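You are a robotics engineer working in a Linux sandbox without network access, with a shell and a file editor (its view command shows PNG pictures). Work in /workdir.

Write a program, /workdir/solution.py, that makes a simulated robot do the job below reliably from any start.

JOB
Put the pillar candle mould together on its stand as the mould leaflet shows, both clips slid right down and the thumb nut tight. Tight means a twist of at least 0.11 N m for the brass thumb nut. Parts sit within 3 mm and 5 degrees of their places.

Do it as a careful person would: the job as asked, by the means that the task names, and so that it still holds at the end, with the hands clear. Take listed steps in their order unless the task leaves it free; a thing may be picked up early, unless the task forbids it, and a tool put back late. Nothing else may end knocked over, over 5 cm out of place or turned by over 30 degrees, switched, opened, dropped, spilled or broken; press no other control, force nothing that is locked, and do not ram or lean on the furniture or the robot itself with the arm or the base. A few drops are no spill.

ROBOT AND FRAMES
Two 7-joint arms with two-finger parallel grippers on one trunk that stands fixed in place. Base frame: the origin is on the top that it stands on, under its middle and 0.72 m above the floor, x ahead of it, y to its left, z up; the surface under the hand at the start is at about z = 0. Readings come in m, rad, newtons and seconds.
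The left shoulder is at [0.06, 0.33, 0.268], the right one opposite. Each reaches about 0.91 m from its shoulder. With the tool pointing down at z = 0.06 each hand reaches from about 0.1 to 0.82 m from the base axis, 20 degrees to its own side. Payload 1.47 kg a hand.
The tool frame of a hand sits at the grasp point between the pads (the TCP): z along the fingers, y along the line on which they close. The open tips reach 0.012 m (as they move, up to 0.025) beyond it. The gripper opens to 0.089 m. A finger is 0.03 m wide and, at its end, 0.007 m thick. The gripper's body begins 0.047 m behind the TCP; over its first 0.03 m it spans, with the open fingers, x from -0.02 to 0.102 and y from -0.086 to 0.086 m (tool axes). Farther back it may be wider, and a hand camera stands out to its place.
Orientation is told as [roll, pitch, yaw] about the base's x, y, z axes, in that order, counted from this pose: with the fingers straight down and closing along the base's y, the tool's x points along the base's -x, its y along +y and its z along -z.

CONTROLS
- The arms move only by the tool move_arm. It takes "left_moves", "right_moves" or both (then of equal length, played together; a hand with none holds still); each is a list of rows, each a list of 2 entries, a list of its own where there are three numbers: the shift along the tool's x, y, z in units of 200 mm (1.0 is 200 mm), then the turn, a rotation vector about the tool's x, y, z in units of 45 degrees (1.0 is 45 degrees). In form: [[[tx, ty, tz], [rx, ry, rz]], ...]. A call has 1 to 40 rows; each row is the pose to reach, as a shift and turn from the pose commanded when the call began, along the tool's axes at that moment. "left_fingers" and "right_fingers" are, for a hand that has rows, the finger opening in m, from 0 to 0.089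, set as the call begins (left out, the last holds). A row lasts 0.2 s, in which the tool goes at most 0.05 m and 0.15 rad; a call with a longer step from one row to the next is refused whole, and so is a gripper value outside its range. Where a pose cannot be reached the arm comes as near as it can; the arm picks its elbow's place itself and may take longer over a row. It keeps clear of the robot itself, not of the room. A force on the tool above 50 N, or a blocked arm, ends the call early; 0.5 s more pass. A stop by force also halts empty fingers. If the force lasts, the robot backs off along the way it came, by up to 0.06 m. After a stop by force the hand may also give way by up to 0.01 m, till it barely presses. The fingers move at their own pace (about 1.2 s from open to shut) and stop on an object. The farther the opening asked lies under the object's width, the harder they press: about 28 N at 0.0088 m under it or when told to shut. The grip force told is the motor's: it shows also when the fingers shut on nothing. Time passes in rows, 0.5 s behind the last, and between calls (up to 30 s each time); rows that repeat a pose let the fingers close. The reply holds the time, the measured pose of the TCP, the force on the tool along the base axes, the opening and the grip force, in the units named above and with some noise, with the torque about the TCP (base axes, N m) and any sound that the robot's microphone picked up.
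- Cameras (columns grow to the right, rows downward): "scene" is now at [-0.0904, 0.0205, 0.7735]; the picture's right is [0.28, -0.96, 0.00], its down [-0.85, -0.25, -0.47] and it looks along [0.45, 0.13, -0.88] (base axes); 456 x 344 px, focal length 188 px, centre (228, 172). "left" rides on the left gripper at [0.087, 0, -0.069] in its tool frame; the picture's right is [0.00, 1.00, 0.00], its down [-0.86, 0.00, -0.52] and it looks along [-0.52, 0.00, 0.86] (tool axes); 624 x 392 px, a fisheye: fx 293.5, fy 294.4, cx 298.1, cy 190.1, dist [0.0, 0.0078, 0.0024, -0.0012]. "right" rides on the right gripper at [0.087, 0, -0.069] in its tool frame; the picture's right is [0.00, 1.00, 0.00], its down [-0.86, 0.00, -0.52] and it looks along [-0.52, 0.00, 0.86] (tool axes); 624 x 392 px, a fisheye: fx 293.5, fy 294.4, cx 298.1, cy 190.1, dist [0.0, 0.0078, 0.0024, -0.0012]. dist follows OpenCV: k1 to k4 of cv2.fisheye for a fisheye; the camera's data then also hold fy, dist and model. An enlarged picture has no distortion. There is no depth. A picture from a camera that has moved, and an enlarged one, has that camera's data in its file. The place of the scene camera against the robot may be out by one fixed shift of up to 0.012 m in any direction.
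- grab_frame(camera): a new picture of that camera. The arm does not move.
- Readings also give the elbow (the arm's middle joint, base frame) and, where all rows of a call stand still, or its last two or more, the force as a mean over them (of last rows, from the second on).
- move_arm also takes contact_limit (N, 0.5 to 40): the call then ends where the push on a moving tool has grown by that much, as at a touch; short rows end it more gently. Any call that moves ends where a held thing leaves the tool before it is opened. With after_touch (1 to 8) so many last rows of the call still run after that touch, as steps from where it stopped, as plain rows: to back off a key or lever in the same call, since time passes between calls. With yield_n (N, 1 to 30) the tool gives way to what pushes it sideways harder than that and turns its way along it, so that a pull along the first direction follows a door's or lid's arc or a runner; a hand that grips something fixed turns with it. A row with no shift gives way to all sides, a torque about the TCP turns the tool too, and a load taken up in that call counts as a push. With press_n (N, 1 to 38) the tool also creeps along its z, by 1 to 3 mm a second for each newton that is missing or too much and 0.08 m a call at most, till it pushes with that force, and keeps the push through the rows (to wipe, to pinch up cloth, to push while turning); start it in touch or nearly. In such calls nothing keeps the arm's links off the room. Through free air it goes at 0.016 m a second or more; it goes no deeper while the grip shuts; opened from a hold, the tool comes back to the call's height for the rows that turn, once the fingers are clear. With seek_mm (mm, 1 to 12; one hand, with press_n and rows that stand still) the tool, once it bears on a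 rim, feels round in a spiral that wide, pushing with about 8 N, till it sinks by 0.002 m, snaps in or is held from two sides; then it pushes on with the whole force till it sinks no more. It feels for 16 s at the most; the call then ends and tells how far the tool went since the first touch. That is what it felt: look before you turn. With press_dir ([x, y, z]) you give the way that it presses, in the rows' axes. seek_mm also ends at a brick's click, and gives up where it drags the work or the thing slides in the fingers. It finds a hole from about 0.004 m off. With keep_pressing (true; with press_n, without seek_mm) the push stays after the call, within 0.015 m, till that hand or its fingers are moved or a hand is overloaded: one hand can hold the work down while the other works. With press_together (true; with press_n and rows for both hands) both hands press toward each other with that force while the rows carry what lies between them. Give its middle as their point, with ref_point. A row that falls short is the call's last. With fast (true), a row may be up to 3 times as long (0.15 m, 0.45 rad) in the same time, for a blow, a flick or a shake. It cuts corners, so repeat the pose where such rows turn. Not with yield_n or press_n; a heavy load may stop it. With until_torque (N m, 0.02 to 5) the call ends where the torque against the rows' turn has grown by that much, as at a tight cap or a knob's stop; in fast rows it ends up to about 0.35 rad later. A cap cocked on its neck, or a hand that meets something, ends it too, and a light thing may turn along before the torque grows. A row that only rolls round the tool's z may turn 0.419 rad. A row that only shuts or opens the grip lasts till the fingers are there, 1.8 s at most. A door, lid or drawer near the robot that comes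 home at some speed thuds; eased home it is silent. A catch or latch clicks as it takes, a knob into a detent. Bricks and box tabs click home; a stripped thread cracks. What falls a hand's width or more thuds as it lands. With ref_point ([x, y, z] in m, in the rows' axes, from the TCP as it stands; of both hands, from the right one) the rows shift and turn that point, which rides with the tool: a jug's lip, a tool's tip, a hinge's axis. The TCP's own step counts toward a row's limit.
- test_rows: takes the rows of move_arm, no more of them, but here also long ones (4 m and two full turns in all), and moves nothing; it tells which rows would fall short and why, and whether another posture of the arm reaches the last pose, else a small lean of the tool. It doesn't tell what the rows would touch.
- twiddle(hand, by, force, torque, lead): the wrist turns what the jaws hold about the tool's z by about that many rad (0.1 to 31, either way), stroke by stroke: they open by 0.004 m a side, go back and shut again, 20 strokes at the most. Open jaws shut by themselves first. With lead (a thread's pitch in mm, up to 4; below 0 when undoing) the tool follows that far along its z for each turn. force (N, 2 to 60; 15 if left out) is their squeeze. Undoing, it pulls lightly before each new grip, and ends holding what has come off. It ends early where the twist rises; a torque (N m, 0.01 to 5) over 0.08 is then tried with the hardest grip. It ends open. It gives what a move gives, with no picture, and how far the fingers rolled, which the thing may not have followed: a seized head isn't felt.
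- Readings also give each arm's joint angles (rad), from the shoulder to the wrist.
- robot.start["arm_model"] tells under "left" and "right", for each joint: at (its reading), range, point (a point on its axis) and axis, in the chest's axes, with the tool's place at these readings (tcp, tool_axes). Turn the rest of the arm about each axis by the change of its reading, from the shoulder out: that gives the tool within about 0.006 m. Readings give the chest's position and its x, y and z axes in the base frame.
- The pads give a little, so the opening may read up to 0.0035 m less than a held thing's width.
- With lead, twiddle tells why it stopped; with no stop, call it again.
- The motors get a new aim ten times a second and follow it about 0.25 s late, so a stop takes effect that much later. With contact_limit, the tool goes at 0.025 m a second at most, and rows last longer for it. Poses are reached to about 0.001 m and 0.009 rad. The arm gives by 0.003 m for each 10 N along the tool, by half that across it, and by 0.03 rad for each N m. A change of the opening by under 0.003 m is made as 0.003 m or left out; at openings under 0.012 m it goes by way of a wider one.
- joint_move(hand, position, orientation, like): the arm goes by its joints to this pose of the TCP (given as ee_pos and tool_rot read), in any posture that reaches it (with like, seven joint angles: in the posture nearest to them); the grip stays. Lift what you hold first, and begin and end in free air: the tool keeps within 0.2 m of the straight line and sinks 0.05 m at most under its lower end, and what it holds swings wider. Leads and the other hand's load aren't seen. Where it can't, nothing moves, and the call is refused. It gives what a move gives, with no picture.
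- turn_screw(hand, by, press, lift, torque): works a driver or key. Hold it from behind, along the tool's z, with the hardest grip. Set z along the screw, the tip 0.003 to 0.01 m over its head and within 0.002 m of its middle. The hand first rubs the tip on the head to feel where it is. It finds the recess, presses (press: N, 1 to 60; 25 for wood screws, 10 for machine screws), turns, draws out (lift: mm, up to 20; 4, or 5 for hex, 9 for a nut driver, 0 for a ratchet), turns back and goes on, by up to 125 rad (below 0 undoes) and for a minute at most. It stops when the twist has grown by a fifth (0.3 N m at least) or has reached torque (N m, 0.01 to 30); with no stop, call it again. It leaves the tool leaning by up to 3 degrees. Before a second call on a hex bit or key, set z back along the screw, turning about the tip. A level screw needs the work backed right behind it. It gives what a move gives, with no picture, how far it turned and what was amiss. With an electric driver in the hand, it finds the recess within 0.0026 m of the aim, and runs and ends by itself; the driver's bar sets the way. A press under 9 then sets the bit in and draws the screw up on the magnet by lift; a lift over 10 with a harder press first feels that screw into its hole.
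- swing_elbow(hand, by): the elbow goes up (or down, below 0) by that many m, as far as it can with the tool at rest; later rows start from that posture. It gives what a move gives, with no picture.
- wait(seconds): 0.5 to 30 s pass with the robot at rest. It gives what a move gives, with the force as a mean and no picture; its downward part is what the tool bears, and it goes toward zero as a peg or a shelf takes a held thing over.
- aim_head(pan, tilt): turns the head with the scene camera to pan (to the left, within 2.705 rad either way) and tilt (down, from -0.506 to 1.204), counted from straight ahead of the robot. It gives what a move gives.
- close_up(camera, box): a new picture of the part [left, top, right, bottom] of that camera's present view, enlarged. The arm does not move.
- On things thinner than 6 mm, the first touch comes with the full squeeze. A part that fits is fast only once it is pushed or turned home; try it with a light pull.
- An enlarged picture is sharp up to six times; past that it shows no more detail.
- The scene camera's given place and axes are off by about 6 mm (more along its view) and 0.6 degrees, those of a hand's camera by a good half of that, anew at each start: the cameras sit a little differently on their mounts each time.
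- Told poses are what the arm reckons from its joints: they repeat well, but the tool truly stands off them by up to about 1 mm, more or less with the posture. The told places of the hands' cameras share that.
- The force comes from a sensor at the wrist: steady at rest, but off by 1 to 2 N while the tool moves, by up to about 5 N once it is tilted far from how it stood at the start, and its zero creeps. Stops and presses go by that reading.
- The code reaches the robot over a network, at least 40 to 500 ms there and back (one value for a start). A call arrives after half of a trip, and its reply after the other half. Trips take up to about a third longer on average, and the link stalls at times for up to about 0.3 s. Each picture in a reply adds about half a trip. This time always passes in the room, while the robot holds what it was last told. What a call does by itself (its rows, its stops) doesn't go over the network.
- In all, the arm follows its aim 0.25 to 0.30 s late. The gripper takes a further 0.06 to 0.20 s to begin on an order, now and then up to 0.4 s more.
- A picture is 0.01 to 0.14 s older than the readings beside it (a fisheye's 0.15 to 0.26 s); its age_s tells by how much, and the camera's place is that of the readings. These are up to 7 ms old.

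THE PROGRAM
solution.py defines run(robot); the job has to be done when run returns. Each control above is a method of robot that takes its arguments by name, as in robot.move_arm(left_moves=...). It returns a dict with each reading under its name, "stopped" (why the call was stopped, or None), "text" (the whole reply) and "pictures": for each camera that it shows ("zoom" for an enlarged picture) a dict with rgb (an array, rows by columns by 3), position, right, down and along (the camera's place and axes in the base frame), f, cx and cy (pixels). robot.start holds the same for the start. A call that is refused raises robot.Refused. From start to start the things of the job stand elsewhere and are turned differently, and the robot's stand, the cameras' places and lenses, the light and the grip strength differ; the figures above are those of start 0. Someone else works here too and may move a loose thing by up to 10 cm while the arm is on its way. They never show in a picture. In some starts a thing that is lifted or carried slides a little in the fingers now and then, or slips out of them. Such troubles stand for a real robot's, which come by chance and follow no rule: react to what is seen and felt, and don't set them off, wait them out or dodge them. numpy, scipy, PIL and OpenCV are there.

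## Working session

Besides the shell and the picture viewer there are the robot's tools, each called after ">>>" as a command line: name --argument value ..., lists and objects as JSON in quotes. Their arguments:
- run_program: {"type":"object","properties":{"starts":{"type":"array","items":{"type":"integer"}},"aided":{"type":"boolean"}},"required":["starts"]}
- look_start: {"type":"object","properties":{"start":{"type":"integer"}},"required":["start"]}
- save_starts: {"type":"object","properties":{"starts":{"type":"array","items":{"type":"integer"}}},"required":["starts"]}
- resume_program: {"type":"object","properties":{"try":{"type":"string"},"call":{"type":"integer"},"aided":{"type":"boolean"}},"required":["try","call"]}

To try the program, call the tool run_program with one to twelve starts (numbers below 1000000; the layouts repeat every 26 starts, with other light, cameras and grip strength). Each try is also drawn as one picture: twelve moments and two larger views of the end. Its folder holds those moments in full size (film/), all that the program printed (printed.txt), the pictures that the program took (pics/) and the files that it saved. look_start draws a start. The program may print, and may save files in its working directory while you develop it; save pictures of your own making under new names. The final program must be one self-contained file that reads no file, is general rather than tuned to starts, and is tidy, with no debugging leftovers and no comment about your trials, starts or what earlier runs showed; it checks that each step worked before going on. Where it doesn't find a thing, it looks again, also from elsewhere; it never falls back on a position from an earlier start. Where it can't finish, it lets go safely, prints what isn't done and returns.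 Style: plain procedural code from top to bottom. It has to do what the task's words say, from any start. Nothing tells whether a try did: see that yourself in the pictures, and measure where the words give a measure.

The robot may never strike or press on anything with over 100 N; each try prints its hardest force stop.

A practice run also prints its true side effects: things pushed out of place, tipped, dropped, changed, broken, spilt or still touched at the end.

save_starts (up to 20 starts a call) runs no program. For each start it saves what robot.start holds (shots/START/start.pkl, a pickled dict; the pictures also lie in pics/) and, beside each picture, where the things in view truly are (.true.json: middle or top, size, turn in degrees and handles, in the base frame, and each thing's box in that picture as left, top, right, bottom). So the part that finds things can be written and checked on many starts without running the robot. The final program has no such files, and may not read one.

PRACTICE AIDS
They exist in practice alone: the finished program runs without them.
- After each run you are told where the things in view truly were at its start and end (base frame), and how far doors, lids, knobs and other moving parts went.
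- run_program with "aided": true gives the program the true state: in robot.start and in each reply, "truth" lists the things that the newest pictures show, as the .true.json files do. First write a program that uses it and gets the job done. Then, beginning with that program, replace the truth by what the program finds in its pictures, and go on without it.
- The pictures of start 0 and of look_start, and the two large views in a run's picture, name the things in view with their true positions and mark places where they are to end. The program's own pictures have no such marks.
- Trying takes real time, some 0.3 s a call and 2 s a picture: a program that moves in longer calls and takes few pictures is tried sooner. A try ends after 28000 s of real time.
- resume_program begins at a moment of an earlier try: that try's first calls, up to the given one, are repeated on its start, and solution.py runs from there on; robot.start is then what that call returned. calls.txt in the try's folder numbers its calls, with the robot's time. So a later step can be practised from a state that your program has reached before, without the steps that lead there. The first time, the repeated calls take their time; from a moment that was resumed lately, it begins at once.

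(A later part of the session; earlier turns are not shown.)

```bash
cd /workdir/dev && cat src/30_edges.py src/40_seeing.py src/45_ground.py
```

```text
# ---------------------------------------------------------------- measuring a part by its edges

def project(view, points):
    local = (points - view["pose"][:3, 3]) @ view["pose"][:3, :3]
    if view["fisheye"]:
        off_axis = np.maximum(norm(local[..., :2]), 1e-9)
        angle = np.arctan2(off_axis, local[..., 2])
        scale = angle * (1 + angle ** 2 * np.polyval(view["dist"][::-1], angle ** 2)) / off_axis
    else:
        scale = 1 / np.maximum(local[..., 2], 0.01)
    return local[..., :2] * scale[..., None] * view["focal"] + view["centre"]


def sample(image, pixels):
    flat = np.float32(pixels).reshape(-1, 2)
    rows = -(-len(flat) // 1000)
    grid = np.resize(flat, (rows, 1000, 2))
    values = cv2.remap(image, grid, None, cv2.INTER_LINEAR, borderMode=cv2.BORDER_REPLICATE)
    return values.reshape(-1, *image.shape[2:])[:len(flat)].reshape(*pixels.shape[:-1], *image.shape[2:])


def in_picture(view, pixels, border=3):
    size = np.array(view["rgb"].shape[1::-1])
    return np.all((pixels > border) & (pixels < size - 1 - border), axis=-1)


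def find_edges(view):
    """Add the picture's colour edges to the view, and for 12 directions a map of the nearest one."""
    smooth = cv2.GaussianBlur(np.sqrt(np.float32(view["rgb"]) + 20), (0, 0), 1.2)
    gx, gy = cv2.Scharr(smooth, -1, 1, 0) / 32, cv2.Scharr(smooth, -1, 0, 1) / 32
    xx, yy, xy = (gx * gx).sum(2), (gy * gy).sum(2), (gx * gy).sum(2)
    strength = np.sqrt((xx + yy + np.hypot(xx - yy, 2 * xy)) / 2)
    rows, columns = np.nonzero(strength > max(0.06, 3.5 * np.percentile(strength, 40)))
    direction = np.arctan2(2 * xy, xx - yy)[rows, columns] / 2
    normals = np.c_[np.cos(direction), np.sin(direction)]
    step = normals / np.abs(normals).max(1, keepdims=True)
    pixels, peak = np.c_[columns, rows], strength[rows, columns]
    ahead, behind = sample(strength, pixels + step), sample(strength, pixels - step)
    flanks = np.minimum(sample(strength, pixels + 2.5 * normals), sample(strength, pixels - 2.5 * normals))
    crest = (peak > ahead) & (peak >= behind) & (flanks < 0.6 * peak)
    shift = (ahead - behind)[crest] / (2 * (2 * peak - ahead - behind)[crest])
    pixels, direction = pixels[crest], direction[crest]
    view["edge_points"] = np.vstack([[-1e4, -1e4], pixels + step[crest] * shift[:, None]])
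    view["edge_normals"] = np.vstack([[1, 0], normals[crest]])
    view["edge_strength"] = np.r_[0, peak[crest]]
    gaps, nearest = [], []
    for k in range(12):
        chosen = np.flatnonzero(np.abs(np.sin(direction - k * np.pi / 12)) < np.sin(18 * DEG))
        blank = np.ones(strength.shape, np.uint8)
        blank[pixels[chosen, 1], pixels[chosen, 0]] = 0
        gap, label = cv2.distanceTransformWithLabels(blank, cv2.DIST_L2, 5, labelType=cv2.DIST_LABEL_PIXEL)
        gap[[0, -1]] = gap[:, [0, -1]] = 1e3
        gaps.append(np.minimum(gap, 1e3))
        nearest.append(np.int32(np.r_[0, chosen + 1])[label])
    view["gaps"], view["nearest"] = np.array(gaps), np.array(nearest)


def edge_index(view, points, runs):
    """Where model edge points fall in the edge maps, with their pixels and their normals in the picture."""
    pixels = project(view, points)
    along = unit(project(view, points + runs * 1e-4) - pixels)
    normals = along[..., ::-1] * [1, -1]
    bins = np.rint(np.arctan2(normals[..., 1], normals[..., 0]) * 12 / np.pi).astype(int) % 12
    cell = np.rint(np.clip(pixels, 0, np.array(view["rgb"].shape[1::-1]) - 1)).astype(int)
    return (bins, cell[..., 1], cell[..., 0]), pixels, normals


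def hidden(eye, points, triangles):
    corners = triangles - eye
    corners = corners[np.linalg.det(corners) < -1e-13]
    weights = np.float32(np.linalg.inv(corners).transpose(2, 0, 1)) @ np.float32(points - eye).T
    return ((weights.min(0) > 0) & (weights.sum(0) > 1.003)).any(0)


def outline(model, pose, view):
    """The edge points of the model, and their directions, that this view shows."""
    eye = carry(inverse(pose), view["pose"][:3, 3])
    left, right = ((normal * unit(eye - model["points"])).sum(1) for normal in model["normals"])
    crease = model["sharp"] & (np.minimum(left, right) > 0.06)
    chosen = np.flatnonzero(crease | (left * right < 0))
    points = model["points"][chosen]
    screens = np.vstack([model["triangles"], carry(inverse(pose), view["screens"])])
    chosen = chosen[~hidden(eye, points, screens) & in_picture(view, project(view, carry(pose, points)))]
    return model["points"][chosen], model["runs"][chosen]


def pixel_size(view, point):
    return norm(point - view["pose"][:3, 3]) / view["focal"][0]


def mismatch(view, poses, points, runs, reach):
    """For each pose, the mean gap between model and picture edges, as a share of the reach in pixels."""
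    turns = poses[:, :3, :3].transpose(0, 2, 1)
    index = edge_index(view, points @ turns + poses[:, None, :3, 3], runs @ turns)[0]
    return np.minimum(view["gaps"][index] / reach, 1).mean(1)


def jiggle(model, pose, view, shift, turn, seed=0):
    """The best match among random poses that lie ever closer round the best one so far."""
    chance = np.random.default_rng(seed)
    size, sight = pixel_size(view, pose[:3, 3]), unit(pose[:3, 3] - view["pose"][:3, 3])
    for scale in (1, 0.7, 0.45, 0.3, 0.2):
        points, runs = outline(model, pose, view)
        if len(points) < 20:
            break
        some = chance.permutation(len(points))[:90]
        steps = chance.normal(size=(400, 6)) * scale * np.repeat([shift, turn], 3)
        steps[:, :3] += np.outer(chance.normal(size=len(steps)), 2 * scale * shift * sight)
        steps[0] = 0
        poses = np.tile(pose, (len(steps), 1, 1))
        poses[:, :3, :3] = Rotation.from_rotvec(steps[:, 3:]).as_matrix() @ pose[:3, :3]
        poses[:, :3, 3] = carry(pose, points.mean(0)) + steps[:, :3] - poses[:, :3, :3] @ points.mean(0)
        reach = max(2.5, 1.2 * scale * shift / size)
        pose = poses[np.argmin(mismatch(view, poses, points[some], runs[some], reach))]
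    return pose


def fit(model, pose, view, reach=1.0 * MM):
    """Pull the model's edges onto the picture's: gives the share of them that match, and the pose."""
    start, size = pose, pixel_size(view, pose[:3, 3])
    prior = np.diag(np.repeat([1 / (3 * MM), 1 / (5 * DEG)], 3) ** 2)
    final = max(0.8, 0.1 * MM / size)
    for step, width in enumerate(np.r_[np.geomspace(max(reach / size, final), final, 12), [final] * 3]):
        if step % 4 == 0:
            points, runs = outline(model, pose, view)
            if len(points) < 20:
                return 0.0, start
        index, pixels, normals = edge_index(view, carry(pose, points), runs @ pose[:3, :3].T)
        nearest = view["nearest"][index]
        offsets = view["edge_points"][nearest] - pixels
        gaps = (offsets * normals).sum(1)
        misses = np.maximum(np.abs(gaps), norm(offsets) - 1.5)
        weights = np.minimum(1, view["edge_strength"][nearest] / 0.2) / (1 + (misses / width) ** 2) ** 2 / width ** 2
        slopes = np.array([((project(view, carry(nudged(pose, small), points)) - pixels) * normals).sum(1)
                           for small in np.eye(6) * 1e-6]).T / 1e-6
        information = slopes.T @ (slopes * weights[:, None]) + prior
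        pull = slopes.T @ (weights * gaps) - prior @ twist_of(inverse(start) @ pose)
        pose = nudged(pose, np.linalg.solve(information, pull))
    return np.mean(np.exp(-(misses / (2.5 * final)) ** 2)), pose


def best_fit(model, pose, view, shift, turn):
    """The best of several fits that begin round this pose."""
    best = fit(model, pose, view)
    for seed in range(8):
        if best[0] > (0.9 if seed < 2 else 0.8):
            break
        start, scale = (best[1], 0.5) if seed % 2 else (pose, 1 + seed / 4)
        best = max(best, fit(model, jiggle(model, start, view, scale * shift, scale * turn, seed), view), key=first)
    return best


def search(kind, view, ray, floor, spread):
    """Fit a thing that rests in any way at about this height, within the spread of where the ray meets it."""
    model, eye, guesses = SHAPES[kind], view["pose"][:3, 3], []
    steps = np.arange(-spread, spread + MM, 3 * MM)
    shifts = np.array([(x, y, 0) for x in steps for y in steps if np.hypot(x, y) < spread + MM])
    corner = np.array(view["rgb"].shape[1::-1]) - 1
    for quarters in RESTS[kind]:
        rest = raised(resting(kind, quarters), floor)
        upright = abs(rest[2, 2]) > 0.5
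        height = {"stand": 0.014, "half": 0.08 if upright else 0.02}.get(kind, carry(rest, model["middle"])[2])
        spot = (eye + ray * (height - eye[2]) / ray[2]) * [1, 1, 0]
        for yaw in range(0, 1 if kind in ROUND and upright else 180 if kind in ("stand", "bar") else 360, 10):
            pose = frame(spot, yaw * DEG * Z) @ rest
            points, runs = outline(model, pose, dict(view, screens=view["screens"][:0]))
            some = np.unique(np.rint(points / (4 * MM)) @ [1, 1e3, 1e6], return_index=True)[1]
            if len(some) < 15:
                continue
            points = carry(pose, points[some])
            index, pixels, _ = edge_index(view, points, runs[some] @ pose[:3, :3].T)
            slopes = np.array([project(view, points + MM * axis) - pixels for axis in (X, Y, Z)]) / MM
            moved = np.rint(np.clip(pixels + np.tensordot(shifts, slopes, 1), 0, corner)).astype(int)
            gaps = view["gaps"][index[0], moved[..., 1], moved[..., 0]] * pixel_size(view, spot)
            costs = np.minimum(gaps, 5 * MM).mean(1)
            guesses.append((costs.min(), frame(shifts[costs.argmin()]) @ pose))
    fits = [fit(model, jiggle(model, pose, view, 3 * MM, 7 * DEG), view) for _, pose in sorted(guesses, key=first)[:7]]
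    matched, pose = max(fits, key=first, default=(0.0, None))
    return best_fit(model, pose, view, 3 * MM, 7 * DEG) if matched > 0.25 else (matched, pose)


def edge_support(model, pose, view):
    """Above zero where the picture shows most of the model's visible edges, below where it doesn't."""
    points, runs = outline(model, pose, view)
    gaps = view["gaps"][edge_index(view, carry(pose, points), runs @ pose[:3, :3].T)[0]]
    return np.sum((gaps < max(2.1, 0.35 * MM / pixel_size(view, pose[:3, 3]))) - 0.5)
# ---------------------------------------------------------------- finding and measuring things

COLOURS = {"stand": "grey", "seal": "red", "clip": "blue", "collar": "yellow", "nut": "yellow", "bar": "wood",
           "half": "grey"}
PATCH_SIZES = {"stand": (100, 260), "seal": (25, 80), "clip": (10, 130), "collar": (40, 110), "nut": (14, 45),
               "bar": (35, 130), "half": (30, 190)}
LOOKOUTS = [(-55, 0.27), (-10, 0.27), (35, 0.27)]
MORE_LOOKOUTS = [(-32, 0.21), (12, 0.21), (62, 0.24), (25, 0.42), (-10, 0.42), (-40, 0.42), (-68, 0.3)]


def new_thing(kind, pose):
    """Sureness is the evidence so far that the part's ends are not mixed up."""
    return dict(kind=kind, pose=pose, loose=kind in SEATS, sureness=0.0)


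def things_of(cell, kind):
    return [thing for thing in cell["things"] if thing["kind"] == kind]


def forget(cell, thing):
    cell["things"] = [other for other in cell["things"] if other is not thing]


def missing(cell, kinds):
    return [kind for kind in COLOURS if kind in kinds and len(things_of(cell, kind)) < len(SEATS.get(kind, [0]))]


def stand_pose(cell):
    return things_of(cell, "stand")[0]["pose"]


def screened(cell, view, skip=None):
    """The view with the known things as further screens."""
    triangles = [points_of(thing, "triangles") for thing in cell["things"]
                 if thing is not skip and in_picture(view, project(view, points_of(thing))).any()]
    return dict(view, screens=np.vstack([view["screens"], *triangles]))


def settle_ends(thing, view):
    """Weigh which way up a nearly symmetrical part is, and turn its pose over if need be."""
    kind, pose = thing["kind"], thing["pose"]
    if kind in TELLTALES:
        model = TELLTALES[kind]
        thing["sureness"] += edge_support(model, pose, view) - edge_support(model, pose @ FLIPS[kind], view)
    if kind in FLIPS and thing["sureness"] + 8 * pose[2, 2] < -1:
        thing.update(pose=pose @ FLIPS[kind], sureness=-thing["sureness"])


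def measure(cell, hand, thing, shift=2 * MM, turn=2 * DEG, model=None):
    """Correct a thing's pose from a close picture. True if it is there, False if not, None if out of sight."""
    model = model or SHAPES[thing["kind"]]
    wide, points = screened(cell, present_view(cell, hand), thing), points_of(thing, "points")
    seen = in_picture(wide, project(wide, points)) & ~hidden(wide["pose"][:3, 3], points, wide["screens"])
    if seen.mean() < (0.5 if thing["loose"] and thing is not cell["focus"] else 0.12):
        return None
    view = screened(cell, close_view(cell, hand, points[seen]), thing)
    matched, pose = best_fit(model, thing["pose"], view, shift, turn)
    if matched < 0.6:
        return False
    thing["pose"] = spun_like(pose, thing["pose"]) if thing["kind"] in ROUND else pose
    if not cell["held"] and thing["loose"]:
        settle_ends(thing, view)
    return True


def colour_masks(view):
    """Masks of the colours that matter, judged against the bench's green so that the light drops out."""
    light = np.log(cv2.GaussianBlur(np.float32(view["rgb"]), (0, 0), 0.8) + 4)
    tints = np.dstack([light[..., 0] - light[..., 1], light[..., 2] - light[..., 1], light.max(2)])
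    lit = tints[tints[..., 2] > np.percentile(tints[..., 2], 35)]
    bench = np.median(lit[lit[:, :2].max(1) <= np.percentile(lit[:, :2].max(1), 6)], axis=0)
    bench = np.median(lit[norm(lit[:, :2] - bench[:2]) < 0.07], axis=0)
    red, blue, bright = (tints - bench).transpose(2, 0, 1)
    warm, pale = (red > 0.26) & (red < 0.6), bright - 2.5 * blue > 0.58
    return dict(bench=(np.hypot(red, blue) < 0.07) & (bright > -1.2), red=(red > 0.7) & (abs(blue) < 0.4),
                board=warm & ~pale & (blue > -0.26) & (blue < -0.03) & (bright > -1.3), blue=blue > 0.33,
                wood=warm & pale & (blue > -0.52) & (blue < -0.12), yellow=warm & (blue <= -0.52),
                grey=(abs(red - 0.17) < 0.11) & (blue > 0.03) & (blue < 0.24) & (bright > -1.15))


def known_mask(cell, view):
    mask = np.zeros(view["rgb"].shape[:2], np.uint8)
    for thing in cell["things"]:
        for triangle in np.rint(project(view, points_of(thing, "triangles"))).astype(np.int32):
            cv2.fillConvexPoly(mask, triangle, 1)
    return cv2.dilate(mask, np.ones((5, 5))) > 0


def rays_through(view, pixels):
    flat = (pixels - view["centre"]) / view["focal"]
    angle = norm(flat)
    for _ in range(3):
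        angle = norm(flat) / (1 + angle ** 2 * np.polyval(view["dist"][::-1], angle ** 2))
    return np.c_[unit(flat) * np.sin(angle)[:, None], np.cos(angle)] @ view["pose"][:3, :3].T


def hand_mask(view):
    grid = np.mgrid[2:view["rgb"].shape[0]:4, 2:view["rgb"].shape[1]:4]
    eye = view["pose"][:3, 3]
    covered = hidden(eye, eye + rays_through(view, grid[::-1].reshape(2, -1).T), view["screens"])
    return cv2.resize(np.uint8(covered.reshape(grid.shape[1:])), view["rgb"].shape[1::-1]) > 0


def patches(view, mask, sizes):
    """The ray to each patch of the mask that lies on the bench near the camera and has such a size in mm."""
    count, labels = cv2.connectedComponents(cv2.dilate(np.uint8(mask), np.ones((3, 3))))
    eye, found = view["pose"][:3, 3], []
    for label in np.flatnonzero(np.bincount(labels[mask], minlength=count) > 40):
        middle, radius = cv2.minEnclosingCircle(np.argwhere(mask & (labels == label))[:, ::-1].astype(np.float32))
        ray = rays_through(view, np.array([middle]))[0]
        spot = eye + ray * (0.02 - eye[2]) / min(ray[2], -0.01)
        size = 2 * radius * pixel_size(view, spot)
        if ray[2] < -0.72 and spot[0] > -0.03 and sizes[0] < size / MM < sizes[1]:
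            found.append((ray[2], ray, spot, size))
    return [patch[1:] for patch in sorted(found, key=first)]


def recognise(cell, hand, kind, ray, spot, size):
    """Take a close look at a patch, and add the thing to those known if it is of this kind."""
    span = 0.16 if kind == "stand" else norm(np.ptp(SHAPES[kind]["corners"], axis=0)[:2])
    spread = np.clip(abs(size - span) / 2 + (12 if COLOURS[kind] == "grey" else 3) * MM, 6 * MM, 48 * MM)
    radius = max(size, span) / 2 + (25 * MM if kind == "half" else 4 * MM)
    view = screened(cell, close_view(cell, hand, spot + radius * np.vstack([np.eye(3), -np.eye(3)])))
    on_plate = any(all(abs(carry(inverse(stand["pose"]), spot)[:2]) < [0.07, 0.055]) for stand in things_of(cell, "stand"))
    matched, pose = search(kind, view, ray, 18 * MM if on_plate else 3 * MM, spread)
    if kind == "clip" and matched > 0.3 and abs(pose[2, 2]) > 0.95:
        pose = pose if pose[2, 2] > 0 else pose @ FLIPS[kind]
        around = dict(view, screens=np.vstack([view["screens"], carry(pose, SHAPES[kind]["triangles"])]))
        socket_matched, socket = best_fit(SHAPES["socket"], pose, around, 2 * MM, 3 * DEG)
        if socket_matched > 0.5:
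            cell["things"].append(new_thing("socket", socket))
            view["screens"] = np.vstack([view["screens"], carry(socket, SHAPES["socket"]["triangles"])])
            matched, pose = max((best_fit(SHAPES[kind], socket @ turned(k * 90 * DEG * Z), view, MM, 2 * DEG)
                                 for k in range(4)), key=first)
    if matched > 0.62 and -8 * MM < carry(pose, SHAPES[kind]["corners"])[:, 2].min() < 0.035:
        cell["things"].append(new_thing(kind, pose))
        settle_ends(cell["things"][-1], view)


def look_from(cell, hand, place, kinds):
    """From this lookout, search for the missing things of these kinds and chart the bench."""
    goal = lookout(cell, hand, *place)
    if not in_reach(cell, hand, swing(cell, hand, cell["aim"][hand], wrist_roll(cell, hand), goal)[0]):
        return
    swing_over(cell, hand, goal, OVERHEAD)
    view = wide_view(cell, hand)
    own_hand = hand_mask(view)
    masks = {colour: mask & ~own_hand for colour, mask in colour_masks(view).items()}
    for thing in cell["things"]:
        if thing.get("doubted") and unit(points_of(thing, "middle") - view["pose"][:3, 3])[2] < -0.8:
            there = measure(cell, hand, thing)
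            thing["doubted"] = there is None
            if there is False:
                forget(cell, thing)
    for kind in missing(cell, kinds):
        for patch in patches(view, masks[COLOURS[kind]] & ~known_mask(cell, view), PATCH_SIZES[kind])[:4]:
            if missing(cell, [kind]):
                recognise(cell, hand, kind, *patch)
    chart(cell["ground"], view, masks, known_mask(cell, view) & ~own_hand)


def look_around(cell, kinds, needed, places):
    """Search from these lookouts, with the likelier hand first, until the needed kinds are all found."""
    for hand in sorted(cell["hands"], key=lambda hand: hand != cell["last hand"]):
        for place in places:
            if not needed or missing(cell, needed) or any(thing.get("doubted") for thing in cell["things"]):
                look_from(cell, hand, place, kinds)
        park(cell, hand)


def calibrate(cell, hand):
    """Find how the hand's camera sits on its mount: the stand must come out the same from all sides."""
    stand, sights = things_of(cell, "stand")[0], []
    bearing, distance = arm_terms(cell, hand, stand["pose"])[:2]
    for roll, tilt, back in ((-2, 0, 0.1), (-0.7, 25, 0.2), (0.7, -20, 0.1), (2, 10, 0.14)):
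        for lean in (0, 15, 30):
            goal = arm_pose(cell, hand, (bearing, distance, 0.1, 0, lean * DEG, roll))
            goal = goal @ turned(tilt * DEG * Y) @ frame(-back * Z)
            if strain(cell, hand, goal) < 2.5 and arm_terms(cell, hand, goal)[1] > 0.17:
                swing_over(cell, hand, goal, 0.2)
                view = screened(cell, close_view(cell, hand, points_of(stand, "points"), 14 * MM), stand)
                matched, pose = best_fit(SHAPES["stand"], stand["pose"], view, 4 * MM, DEG)
                sights += [(view["told"], inverse(view["pose"]) @ pose)] * bool(matched > 0.68)
                break
    expect(len(sights) >= 3, "the stand could not be measured")

    def misfit(values):
        place = inverse(frame(values[6:9], values[9] * Z))
        gaps = [twist_of(place @ nudged(told, values[:6]) @ seen) * [1, 1, 1, 0.2, 0.2, 0.2] for told, seen in sights]
        return np.r_[np.ravel(gaps), values[8]] / MM

    values = least_squares(misfit, np.r_[np.zeros(6), stand["pose"][:3, 3], heading(stand["pose"][:3, 0])]).x
    cell["mount"][hand], stand["pose"] = frame(values[:3], values[3:6]), frame(values[6:9], values[9] * Z)
    park(cell, hand)
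# ---------------------------------------------------------------- a height map of the bench

MAP_CORNER, MAP_CELLS, MAP_STEP = np.array([-0.15, -1.02]), (320, 680), 3
LEVELS = np.array([0.003, 0.078, 0.14, 0.21])


def new_ground():
    """For each cell of the map, the lowest level that was seen through, and votes for bench or board."""
    spots = MAP_CORNER + (np.indices(MAP_CELLS).transpose(1, 2, 0) + 0.5) * MAP_STEP * MM
    return dict(spots=spots, top=np.full(MAP_CELLS, 0.28, np.float32), bench=np.zeros(MAP_CELLS), board=np.zeros(MAP_CELLS))


def chart(ground, view, masks, known):
    """Space is free wherever the camera sees through it to the bench, a board or a known thing."""
    through = cv2.morphologyEx(np.float32(masks["bench"] | masks["board"] | known), cv2.MORPH_CLOSE, np.ones((5, 5)))
    distances = norm(ground["spots"] - view["pose"][:2, 3])
    for level in LEVELS[::-1]:
        near = (distances < 1.4 * (view["pose"][2, 3] - level)) & (ground["top"] > level - MM)
        pixels = project(view, np.c_[ground["spots"][near], np.full(near.sum(), level)])
        near[near] = shown = in_picture(view, pixels)
        if near.any():
            ground["top"][near] = np.where(sample(through, pixels[shown]) > 0.5, level, ground["top"][near])
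    for floor in ("bench", "board"):
        ground[floor][near] += sample(np.float32(masks[floor] & ~known), pixels[shown]) / (0.01 + distances[near] ** 2)


def relief(cell, skip=()):
    """Heights on a 1 mm grid of all that stands on the bench, but for the things to skip."""
    ground = cell["ground"]
    nearest = distance_transform_edt(ground["bench"] + ground["board"] == 0, return_indices=True)[1]
    floor = 6 * MM * (ground["board"] > ground["bench"])[tuple(nearest)]
    top = cv2.morphologyEx(ground["top"], cv2.MORPH_OPEN, np.ones((5, 5)))
    heights = np.float32(np.where(top > LEVELS[0] + MM, top, floor)).repeat(MAP_STEP, 0).repeat(MAP_STEP, 1)
    for thing in cell["things"]:
        if not any(thing is other for other in skip):
            points = points_of(thing, "surface")
            np.maximum.at(heights, map_index(heights, points), points[:, 2])
    return heights


def map_index(heights, points):
    cells = np.clip((points[..., :2] - MAP_CORNER) / MM, 0, np.array(heights.shape) - 1).astype(int)
    return cells[..., 0], cells[..., 1]


def widened(heights, millimetres):
    return cv2.dilate(heights, np.ones((2 * millimetres + 1,) * 2))


def headroom(heights, poses, points):
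    """For each pose, how far the lowest of the points that ride with it stays above the height map."""
    placed = points @ np.swapaxes(poses[..., :3, :3], -1, -2) + poses[..., None, :3, 3]
    return (placed[..., 2] - heights[map_index(heights, placed)]).min(-1)


def box_points(boxes, spacing):
    points = []
    for low, high in boxes:
        lines = [np.linspace(a, b, int(np.ceil((b - a) / spacing)) + 1) for a, b in zip(low, high)]
        grid = np.array(np.meshgrid(*lines)).reshape(3, -1).T
        points.append(grid[(np.isclose(grid, low) | np.isclose(grid, high)).any(1)])
    return np.vstack(points)


@cache
def hand_points(width, gap):
    """Points on the fingers and on the rest of the hand, over the fingers' way from the gap to the width."""
    both = np.array([hand_boxes(width), hand_boxes(gap)])
    boxes = np.stack([both[:, :, 0].min(0), both[:, :, 1].max(0)], axis=1)
    return box_points(boxes[:4], 4 * MM), box_points(boxes[4:], 11 * MM)


def free_spots(cell, heights, near):
    """Places on the bare bench with room round them, each with a cost that grows with the way there."""
    bare = (heights[1::MAP_STEP, 1::MAP_STEP] < MM) & (cv2.dilate(cell["ground"]["bench"], np.ones((3, 3))) > 0)
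    room = (distance_transform_edt(bare) * MAP_STEP * MM)[::8, ::8].ravel()
    spots = cell["ground"]["spots"][::8, ::8].reshape(-1, 2)
    reach = np.min([abs(norm(spots - shoulder(cell, hand)[:2]) - 0.38) for hand in cell["hands"]], axis=0)
    costs = 2 * norm(spots - near[:2]) + 15 * np.maximum(0, 0.13 - room) + 10 * np.maximum(0, reach - 0.06)
    costs[room < 0.06] = np.inf
    chosen = []
    while len(chosen) < 4 and np.isfinite(costs.min()):
        chosen.append((costs.min(), np.r_[spots[costs.argmin()], 0]))
        costs[norm(spots - spots[costs.argmin()]) < 0.1] = np.inf
    return chosen
```

```bash
cd /workdir/dev && cat src/50_planning.py src/70_job.py debug.py build.py
```

```text
# ---------------------------------------------------------------- choosing grips and ways

# Where a part can be pinched, in mm: the middle of the two faces, the axis across them, the width,
# and half the faces' size, level and upright.
PINCHES = {
    "seal": [((0, 0, 4.5), Y, 48.8, (0, 4.5))],
    "half": [((0, 2.9, z), X, 80, (2.6, 8)) for z in (71, 55, 40, 25, 9)]
            + [((x, 2.9, z), Y, 5.3, (2, 7)) for x in (-38, 38) for z in (67, 13)] + [((0, 25, 40), Z, 80, (9, 2))],
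    "clip": [((0, 0, z), axis, width, (size, 10))
             for z in (60, 35, 10) for axis, width, size in ((Y, 19, 5.8), (X, 11.7, 9))],
    "collar": [((0, 0, 16), Y, 59, (0, 9))],
    "bar": [((x, 0, 5), axis, width, (14, size))
            for x in (0, -22, 22) for axis, width, size in ((Y, 16, 5), (Z, 10, 8))] + [((0, 0, 5), X, 76, (8, 5))],
    "nut": [((0, 0, 6), Y, 26, (0, 5))],
}


def open_gap(width):
    return min(WIDE, width + 10 * MM)


@cache
def grips_for(kind):
    """Tool poses in the part's frame, with the width held, a cost, and a number shared by like grips."""
    grips, family = [], 0
    for middle, axis, width, size in PINCHES[kind]:
        face = np.array([(x, 0, z) for x in np.linspace(-1, 1, 5) for z in np.linspace(-1, 1, 9)]) * [size[0], 0, size[1]]
        lever = norm(np.array(middle) - SHAPES[kind]["middle"] / MM)
        for tilt in range(-180, 180, 15):
            placings = []
            for aside, depth in product((0, -5, 5, -9, 9, -13, 13), (-1, 0.5, 1.5, 2.5, 3.5, 5, 7, 10)):
                touched = carry(frame((aside, 0, -depth), -tilt * DEG * Y), face)
                inside = np.minimum(16 - abs(touched[:, 0]), -touched[:, 2])
                if inside.max() > 1.4:
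                    span = norm(np.ptp(touched[inside > 0], axis=0))
                    cost = 6 / min(inside.max(), 8) + 5 / np.clip(span, 1, 14) + 0.015 * abs(aside) + 0.01 * lever
                    placings.append((cost, frame((-aside * MM, 0, depth * MM - tip_reach(width * MM)))))
            for spin, side in product(range(0, 180, 15) if kind in ROUND else [0], (0, np.pi)):
                base = frame(np.array(middle) * MM, spin * DEG * Z) @ turned(np.cross(Y, axis) * np.pi / 2)
                base = base @ turned(np.pi * X) @ turned(side * Z) @ turned(tilt * DEG * Y)
                family += 1
                grips += [(base @ placing, width * MM, cost, family) for cost, placing in sorted(placings, key=first)]
    return [np.array(column) for column in zip(*grips)]


def surroundings(cell, thing):
    """Height maps of all but this thing, widened for the fingers, for the hand's body and for travel."""
    heights = relief(cell, [thing])
    return dict(exact=heights, fingers=widened(heights, 1), body=widened(heights, 6),
                travel=np.maximum(widened(relief(cell, [thing] + things_of(cell, "arm base")), 22), 0.08))


def hand_fits(maps, pose, width, gap, spare=0.8 * MM):
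    fingers, body = hand_points(width, gap)
    return headroom(maps["fingers"], pose, fingers) > spare and headroom(maps["body"], pose, body) > spare + 2 * MM


def grip_fits(kind, grip, width):
    """Whether the hand touches the part with the faces of its pads only."""
    points = carry(inverse(grip), SHAPES[kind]["sparse"])[:, None]
    boxes = np.vstack([hand_boxes(width), hand_boxes(open_gap(width))]) + np.array([[-1, 1, -2], [1, -1, 2]]) * MM
    return not np.all((points > boxes[:, 0]) & (points < boxes[:, 1]), axis=2).any()


def route(cell, hand, maps, start, roll, goal, load=()):
    """Waypoints that go up, pass over everything with the load and come down on the goal; and the last roll."""
    poses, roll = swing(cell, hand, start, roll, goal)
    points = np.vstack([box_points(np.vstack([hand_boxes(0.02), hand_boxes(WIDE)]), 0.025), *load])
    levels = np.array(poses)[:, 2, 3]
    needed = levels + np.maximum(0, 0.018 - headroom(maps["travel"], np.array(poses), points))
    needed = np.max([needed, np.r_[needed[1:], 0], np.r_[0, needed[:-1]]], axis=0)
    needed = np.minimum(np.maximum.accumulate(needed), np.maximum.accumulate(needed[::-1])[::-1])
    return [raised(pose, lift) for pose, lift in zip(poses, needed - levels)] + [goal], roll


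def can_visit(cell, hand, maps, goals, load=()):
    """Whether the arm can go to these poses in turn; it carries the load from the first one on."""
    start, roll, rows = cell["aim"][hand], wrist_roll(cell, hand), []
    for goal in goals:
        waypoints, roll = route(cell, hand, maps, start, roll, goal, load if rows or cell["held"] else ())
        if not np.isfinite(strain(cell, hand, np.array(waypoints[2:]))).all():
            return False
        start, rows = goal, rows + waypoints[:-2:2] + waypoints[-2:]
    return in_reach(cell, hand, rows)


def travel(cell, hand, maps, goal, fingers=None):
    """Go to the goal over everything that is in the way, with whatever the hand holds."""
    held = cell["held"]
    load = [carry(inverse(held["grip"]), SHAPES[held["thing"]["kind"]]["corners"])] if held else ()
    waypoints = route(cell, hand, maps, cell["aim"][hand], wrist_roll(cell, hand), goal, load)[0]
    cell["last hand"] = hand
    expect(move(cell, hand, waypoints, fingers, 0.025 if held else 0.04), "the arm was stopped on its way")


def carry_options(cell, thing, maps, goals, steepest=np.pi):
    """Ways to take the thing to one of these goals, which come with a cost and differ only in place and yaw."""
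    grips, widths, costs, families = grips_for(thing["kind"])
    ends = np.array([thing["pose"] @ grips, goals[0][1] @ grips])
    usable = (-ends[..., 2, 2].max(0) > np.cos(65 * DEG)) & (-grips[:, 2, 2] >= np.cos(steepest))
    costs = costs.copy()
    for width in np.unique(widths[usable]):
        some = np.flatnonzero(usable & (widths == width))
        fingers = hand_points(width, open_gap(width))[0]
        tips = fingers[fingers[:, 2] > fingers[:, 2].max() - MM]
        usable[some] = headroom(maps["fingers"], ends[:, some], tips).min(0) > 0.8 * MM
        costs[some] += 0.4 * (headroom(maps["body"], ends[0, some], tips) < 1.8 * MM)
    ranked = np.flatnonzero(usable)[np.argsort(costs[usable], kind="stable")]
    chosen = {}
    for k in ranked:
        if families[k] not in chosen and (thing["kind"] in ROUND or grip_fits(thing["kind"], grips[k], widths[k])):
            if all(hand_fits(maps, end, widths[k], open_gap(widths[k])) for end in ends[:1 + (len(goals) == 1), k]):
                chosen[families[k]] = k
    options, places = [], np.array([goal for _, goal in goals])
    for hand, k in product(cell["hands"], chosen.values()):
        totals = costs[k] + strain(cell, hand, ends[0, k]) + strain(cell, hand, places @ grips[k])
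        totals += np.array([cost for cost, _ in goals]) + 2 * arm_terms(cell, hand, ends[0, k])[1]
        options += [(totals[n], dict(hand=hand, thing=thing, grip=grips[k], width=widths[k], goal=places[n]))
                    for n in np.argsort(totals)[:12:3] if np.isfinite(totals[n])]
    return options


def best_option(cell, maps, options):
    """The cheapest of the options that touches nothing and that the arm can follow."""
    refused = []
    for _, plan in sorted(options, key=first):
        hand, thing, width = plan["hand"], plan["thing"], plan["width"]
        ends = np.array([thing["pose"] @ plan["grip"], plan["goal"] @ plan["grip"]])
        likeness = [abs(ends - others).max(axis=(1, 2)) < 0.28 for other, others in refused if other == hand]
        if any(like.all() for like in likeness) or np.max(np.sum(likeness, axis=0)) >= 3:
            continue
        if hand_fits(maps, ends[1], width, open_gap(width)):
            if can_visit(cell, hand, maps, ends, [carry(inverse(plan["grip"]), SHAPES[thing["kind"]]["corners"])]):
                return dict(plan, maps=maps)
            refused.append((hand, ends))
        if len(refused) > 40:
            break
    return None


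def open_seats(cell, kind):
    seats = [stand_pose(cell) @ seat for seat in SEATS[kind]]
    taken = [thing["pose"] for thing in things_of(cell, kind) if not thing["loose"]]
    return [seat for seat in seats if not any(len(seats) == 1 or apart(seat, pose)[1] < 1 for pose in taken)]


def release_pose(kind, seat):
    """Where the fingers let a part go: the seal just on the rod, the nut on the thread, a half leaning back."""
    if kind == "half":
        return seat @ frame(0.026 * Y, -3 * DEG * X) @ frame(-0.0258 * Y)
    return raised(seat, {"seal": 0.098, "nut": 0.004}.get(kind, 0))


def fitting_plan(cell, thing):
    """A way to take the part from where it lies straight onto the stand, or None."""
    kind, maps, options = thing["kind"], surroundings(cell, thing), []
    spins = range(0, 360, 15 if kind in ROUND else 180 if kind == "bar" else 360)
    for seat in open_seats(cell, kind):
        goals = [(0, release_pose(kind, seat) @ turned(spin * DEG * Z)) for spin in spins]
        options += [(cost, dict(plan, seat=seat)) for cost, plan in carry_options(cell, thing, maps, goals, 32 * DEG)
                    if kind != "half" or plan["width"] > 0.05]
    return best_option(cell, maps, options) if thing["pose"][2, 2] > 0.7 else None


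def resting_goals(cell, thing, maps, rest):
    """Poses on free spots of the bench; upright, a part best faces the arm as it will on the stand."""
    goals = []
    for cost, spot in free_spots(cell, maps["exact"], points_of(thing, "middle")):
        hand = min(cell["hands"], key=lambda hand: norm(spot - shoulder(cell, hand)))
        swung = heading(spot - shoulder(cell, hand)) - heading(stand_pose(cell)[:3, 3] - shoulder(cell, hand))
        headings = np.array([heading(seat[:3, 0]) + swung for seat in open_seats(cell, thing["kind"])])
        for yaw in np.arange(0, 360, 15) * DEG:
            askew = abs(wrapped(headings - yaw)).min() * (thing["kind"] in ("half", "clip") and rest[2, 2] > 0.5)
            goals.append((cost + 0.4 * askew, frame(spot, yaw * Z) @ rest))
    return goals


def shifting_plan(cell, thing):
    """A way to set the part down on a free spot, nearer to upright if that can be done, or None."""
    kind, maps, options = thing["kind"], surroundings(cell, thing), []
    for quarters in RESTS[kind] + [-X, 2 * X]:
        rest = resting(kind, quarters)
        slant = np.arccos(abs(rest[2, 2]) if kind in FLIPS and kind not in TELLTALES else rest[2, 2])
        goals = [(cost + 6 * slant, goal) for cost, goal in resting_goals(cell, thing, maps, rest)]
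        if goals and slant < angle_between(Z, thing["pose"][:3, 2]) + 40 * DEG:
            options += carry_options(cell, thing, maps, goals)
    return best_option(cell, maps, options)


def lies_on(upper, lower):
    high, low = points_of(upper), points_of(lower)
    gaps = cKDTree(low[:, :2]).query(high[:, :2])[0]
    return (gaps < 1.2 * MM).sum() > 5 and np.percentile(high[gaps < 1.2 * MM, 2], 10) > np.median(low[:, 2])


def neighbours(cell, thing, distance):
    """The other loose parts within this distance, nearest first."""
    others = [(norm((points_of(other, "middle") - points_of(thing, "middle"))[:2]), other)
              for other in cell["things"] if other["loose"] and other is not thing]
    return [other for gap, other in sorted(others, key=first) if gap < distance]


def next_plan(cell, parts):
    """Fit one of these parts; failing that, shift one, or else what lies on it or crowds it."""
    free = [part for part in parts if not any(lies_on(other, part) for other in neighbours(cell, part, 0.09))]
    crowd = [other for part in parts for other in neighbours(cell, part, 0.12)]
    for planner, thing in [(fitting_plan, part) for part in free] + [(shifting_plan, part) for part in free + crowd]:
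        plan = planner(cell, thing)
        if plan:
            return plan
    return None


def reach_with_empty_hand(cell, maps, poses, gap):
    """Of these poses over the stand, the easiest for either hand; it is returned with that hand."""
    options = [(strain(cell, hand, pose) + 0.5 * abs(arm_terms(cell, hand, pose)[5]), hand, pose)
               for hand in cell["hands"] for pose in poses]
    for cost, hand, pose in sorted(options, key=first):
        if np.isfinite(cost) and hand_fits(maps, pose, gap, gap) and can_visit(cell, hand, maps, [pose]):
            return hand, pose
    raise RuntimeError("no hand can reach the rod")
# ---------------------------------------------------------------- the job

NUT_TORQUE = 0.16
SURE = 20


def find(cell, kind):
    """Look for the parts of this kind, from more places if need be; others that are missing are noted too."""
    for places in (LOOKOUTS, MORE_LOOKOUTS):
        look_around(cell, [kind] if kind == "stand" else SEATS, [kind], places)
        for thing in cell["things"]:
            thing["doubted"] = False


def get_ready(cell):
    """Find the stand, calibrate the cameras of the hands that reach it, and survey the bench."""
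    for hand in HANDS:
        park(cell, hand)
    find(cell, "stand")
    expect(things_of(cell, "stand"), "the stand was not found")
    cell["hands"] = [hand for hand in HANDS if arm_terms(cell, hand, stand_pose(cell))[1] < 0.6]
    for hand in cell["hands"]:
        calibrate(cell, hand)
    cell["ground"] = new_ground()
    look_around(cell, SEATS, [], LOOKOUTS)


def advance(cell, kind):
    """Do the next thing that brings a part of this kind nearer to its seat."""
    find(cell, kind)
    parts = [thing for thing in things_of(cell, kind) if thing["loose"]]
    expect(parts, f"no {kind} was found")
    for part in parts:
        cell["focus"] = part
        if kind == "seal" and on_rod(cell, part):
            push_seal_down(cell, part)
        if kind == "nut" and on_rod(cell, part):
            screw_down(cell, part)
        if seated(cell, part):
            part["loose"] = False
            return
        if kind in TELLTALES and part["pose"][2, 2] < 0.7 and not part.get("inspected"):
            inspect_ends(cell, part)
    plan = next_plan(cell, parts)
    expect(plan, f"there is no way to grip the {kind}")
    if pick_up(cell, plan):
        if "seat" in plan:
            fit_on(cell, plan)
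        else:
            set_down(cell, plan["goal"])
    park(cell, plan["hand"])


def recover(cell):
    """Put back what is still held, take both hands away, and doubt where the loose parts are."""
    if holding(cell):
        set_down(cell, cell["held"]["origin"])
    elif cell["held"]:
        forget(cell, cell["held"]["thing"])
        cell["held"] = None
    for hand in HANDS:
        if cell["aim"][hand][2, 3] < 0.17:
            lift_clear(cell, hand, 0.18 - cell["aim"][hand][2, 3])
        park(cell, hand)
    for thing in cell["things"]:
        thing["doubted"] = thing["loose"]


def run(robot):
    cell = new_cell(robot)
    get_ready(cell)
    for kind in SEATS:
        for _ in range(12):
            if not open_seats(cell, kind):
                break
            try:
                advance(cell, kind)
            except RuntimeError as trouble:
                print(f"Setback: {trouble}.")
                recover(cell)
        else:
            print(f"Not done: the {kind} and what follows it.")
            return
    print("The mould is assembled and the nut is tight.")


# ================================================================ DEV HOOKS
import time as _time, pickle as _pickle
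_LOG=open('log.txt','w'); _C={}; _N=[0]; _T0=_time.time()
np.set_printoptions(suppress=True,linewidth=200)
_KIND={'red rubber seal':'seal','mould half':'half','blue mould clip':'clip','yellow pouring collar':'collar','centring bar':'bar','brass thumb nut':'nut','mould stand':'stand'}
_print=print
def log(*a): _print(f"[{_C.get('calls',0)}]",*a,file=_LOG,flush=True)
def print(*a): _print(*a); log('PRINT',*a)
def show(p): return f"{np.round(p[:3,3]*1e3,1).tolist()} {np.round(Rotation.from_matrix(p[:3,:3]).as_euler('xyz',degrees=True),1).tolist()}"
def _dump(v,m,pose,txt):
    im=v['rgb'][:,:,::-1].copy()
    if pose is not None:
        p,r=outline(m,pose,v)
        if len(p):
            idx,px,n=edge_index(v,carry(pose,p),r@pose[:3,:3].T)
            for q,g in zip(px,v['gaps'][idx]): cv2.circle(im,tuple(int(x*16) for x in q),18,(0,255,0) if g<2.1 else (0,0,255),-1,cv2.LINE_AA,4)
    cv2.putText(im,txt,(4,30),0,0.6,(255,255,0),2); _N[0]+=1; cv2.imwrite('m%03d.jpg'%_N[0],im); return 'm%03d'%_N[0]
def _wrap(name):
    def deco(f):
        g=globals()[name]; globals()[name]=lambda *a,**k: f(g,*a,**k)
    return deco
def _slim(v): return {k:x for k,x in v.items() if k not in('gaps','nearest','edge_points','edge_normals','edge_strength')}
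@_wrap('best_fit')
def _(g,model,pose,view,*a):
    r=g(model,pose,view,*a); _C['fit']=(view,model,pose,r); return r
@_wrap('measure')
def _(g,cell,hand,thing,*a):
    _C['fit']=None; r=g(cell,hand,thing,*a)
    if _C['fit']:
        v,m,p,(s,q)=_C['fit']; d=apart(p,spun_like(q,p) if thing['kind'] in ROUND else q); n=_dump(v,m,q,f"{thing['kind']} {s:.2f}")
        log('   ',n,thing['kind'],'held' if cell['held'] and cell['held']['thing'] is thing else '',f"{s:.2f} d={d[0]*1e3:.1f}mm {d[1]/DEG:.1f}deg",show(thing['pose']),f"sure {thing['sureness']:.0f}" if thing['kind'] in TELLTALES else '','' if r else 'FAILED')
        if s<0.7: _pickle.dump((_slim(v),thing['kind'],p,a[:2]),open(n+'.pkl','wb'))
    else: log('    unseen',thing['kind'])
    return r
@_wrap('search')
def _(g,kind,view,*a):
    t=_time.time(); r=g(kind,view,*a); n=_dump(view,SHAPES[kind],r[1],f"search {kind} {r[0]:.2f}"); log('   ',n,'search',kind,f"{r[0]:.2f}",show(r[1]) if r[1] is not None else '',f"{_time.time()-t:.1f}s")
    if r[0]<0.75: _pickle.dump((_slim(view),kind,a),open(n+'.pkl','wb'))
    return r
@_wrap('send')
def _(g,cell,hand,poses,fingers=None,**o):
    r=g(cell,hand,poses,fingers,**o); e=(tool_pose(cell,hand)[:3,3]-poses[-1][:3,3])*1e3
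    extra=[l[:170] for l in r['text'].split('\n') if not l.startswith(('left_','right_','chest','time_s','head')) and 'joints allow' not in l]
    if extra or norm(force(cell,hand))>3 or norm(e)>2 or r[hand+'_elbow'][2]<0.2: log('      move',hand,np.round(np.array(r[hand+'_ee_pos'])*1e3,1).tolist(),'err',np.round(e,1).tolist(),'F',r[hand+'_contact_force'],'open',r[hand+'_opening'],{k:x for k,x in o.items() if k in('contact_limit','press_n')},'elbow %.2f'%r[hand+'_elbow'][2],*extra[:2])
    return r
@_wrap('in_reach')
def _(g,cell,hand,w):
    r=g(cell,hand,w)
    if not r: log('      refused',hand,len(w),_C.get('text','')[:200].replace('\n',' '))
    return r
def _planlog(name):
    @_wrap(name)
    def _(g,cell,thing):
        t=_time.time(); p=g(cell,thing)
        log(name,thing['kind'],show(thing['pose']),f"{_time.time()-t:.1f}s",*([p['hand'],'w',round(p['width']*1e3),'grip',show(p['grip']),'goal',show(p['goal']),'tilts',[round(angle_between(-Z,(e@p['grip'])[:3,2])/DEG) for e in (thing['pose'],p['goal'])]] if p else ['NONE'])); return p
_planlog('fitting_plan'); _planlog('shifting_plan')
def _trace(name):
    @_wrap(name)
    def _(g,cell,*a,**k):
        log(' ',name,*[x for x in a if isinstance(x,(str,tuple))]); r=g(cell,*a,**k)
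        if name in('lower_into','pick_up') and not r: log(' ',name,'FALSE')
        if name=='calibrate': log('  mount',show(cell['mount'][a[0]]),'stand',show(stand_pose(cell)))
        return r
for _n in 'look_from calibrate inspect_ends pick_up set_down fit_on lower_into push_seal_down screw_down recover'.split(): _trace(_n)
def _save(cell,name): _pickle.dump({**{k:x for k,x in cell.items() if k not in('robot','held')},'ground':{k:np.float16(x) for k,x in cell['ground'].items() if k!='spots'},'start':{k:x for k,x in cell['robot'].start.items() if k!='pictures'}},open(name,'wb'))
@_wrap('advance')
def _(g,cell,kind):
    log('ADVANCE',kind,f"t={cell['reading']['time_s']} real={_time.time()-_T0:.0f}"); _save(cell,'cell%d.pkl'%_C['calls']); return g(cell,kind)
@_wrap('get_ready')
def _(g,cell):
    if RESUME:
        c=_pickle.loads(RESUME); cell.update({k:c[k] for k in('hands','mount','things')}); cell['ground'].update({k:np.float32(x) for k,x in c['ground'].items()}); return
    g(cell); h=relief(cell); cv2.imwrite('relief.png',cv2.applyColorMap(np.uint8(np.sqrt(np.clip(h,0,.28)/.28)*255),cv2.COLORMAP_TURBO)[::-2,::-2])
    log('FOUND',[t['kind'] for t in cell['things'][2:]],'MISSING',missing(cell,SEATS))
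    if STOP_AFTER_SURVEY: _save(cell,'cell.pkl'); SEATS.clear()
class _Spy:
    def __init__(s,r): s.r=r; s.start=r.start; s.Refused=r.Refused; _C['calls']=0
    def __getattr__(s,n):
        def f(**k):
            try: r=getattr(s.r,n)(**k)
            except s.Refused as e: _C['text']='REFUSED '+str(e); log('      REFUSED',n,str(e)[:150]); raise
            _C['calls']+=1; _C['text']=r['text']
            if n=='twiddle': log('      twiddle',[l for l in r['text'].split('\n') if not l.startswith(('left','right','chest','time'))])
            return r
        return f
@_wrap('run')
def _(g,robot):
    if RESUME: robot.start['pictures']={h:robot.grab_frame(camera=h)['pictures'][h] for h in HANDS}
    g(_Spy(robot)); log('END real=%.0f'%(_time.time()-_T0))
RESUME=None; STOP_AFTER_SURVEY=False
import sys,glob,re,zlib,base64,pickle
# build.py [final] [survey] [resume=path/cellN.pkl] [extra=file]
s='\n\n\n'.join(open(f).read().strip('\n') for f in sorted(glob.glob('/workdir/dev/src/*.py')))+'\n'
if 'final' not in sys.argv:
    s+=open('/workdir/dev/debug.py').read()
    if 'survey' in sys.argv: s+='STOP_AFTER_SURVEY=True\n'
    for a in sys.argv:
        if a.startswith('resume='):
            c=pickle.load(open(a[7:],'rb')); c={k:c[k] for k in('hands','mount','things','ground')}
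            s+='import zlib,base64\nRESUME=zlib.decompress(base64.b64decode(%r))\n'%base64.b64encode(zlib.compress(pickle.dumps(c)))
        if a.startswith('extra='): s+=open(a[6:]).read()
open('/workdir/solution.py','w').write(s); compile(s,'s','exec')
```

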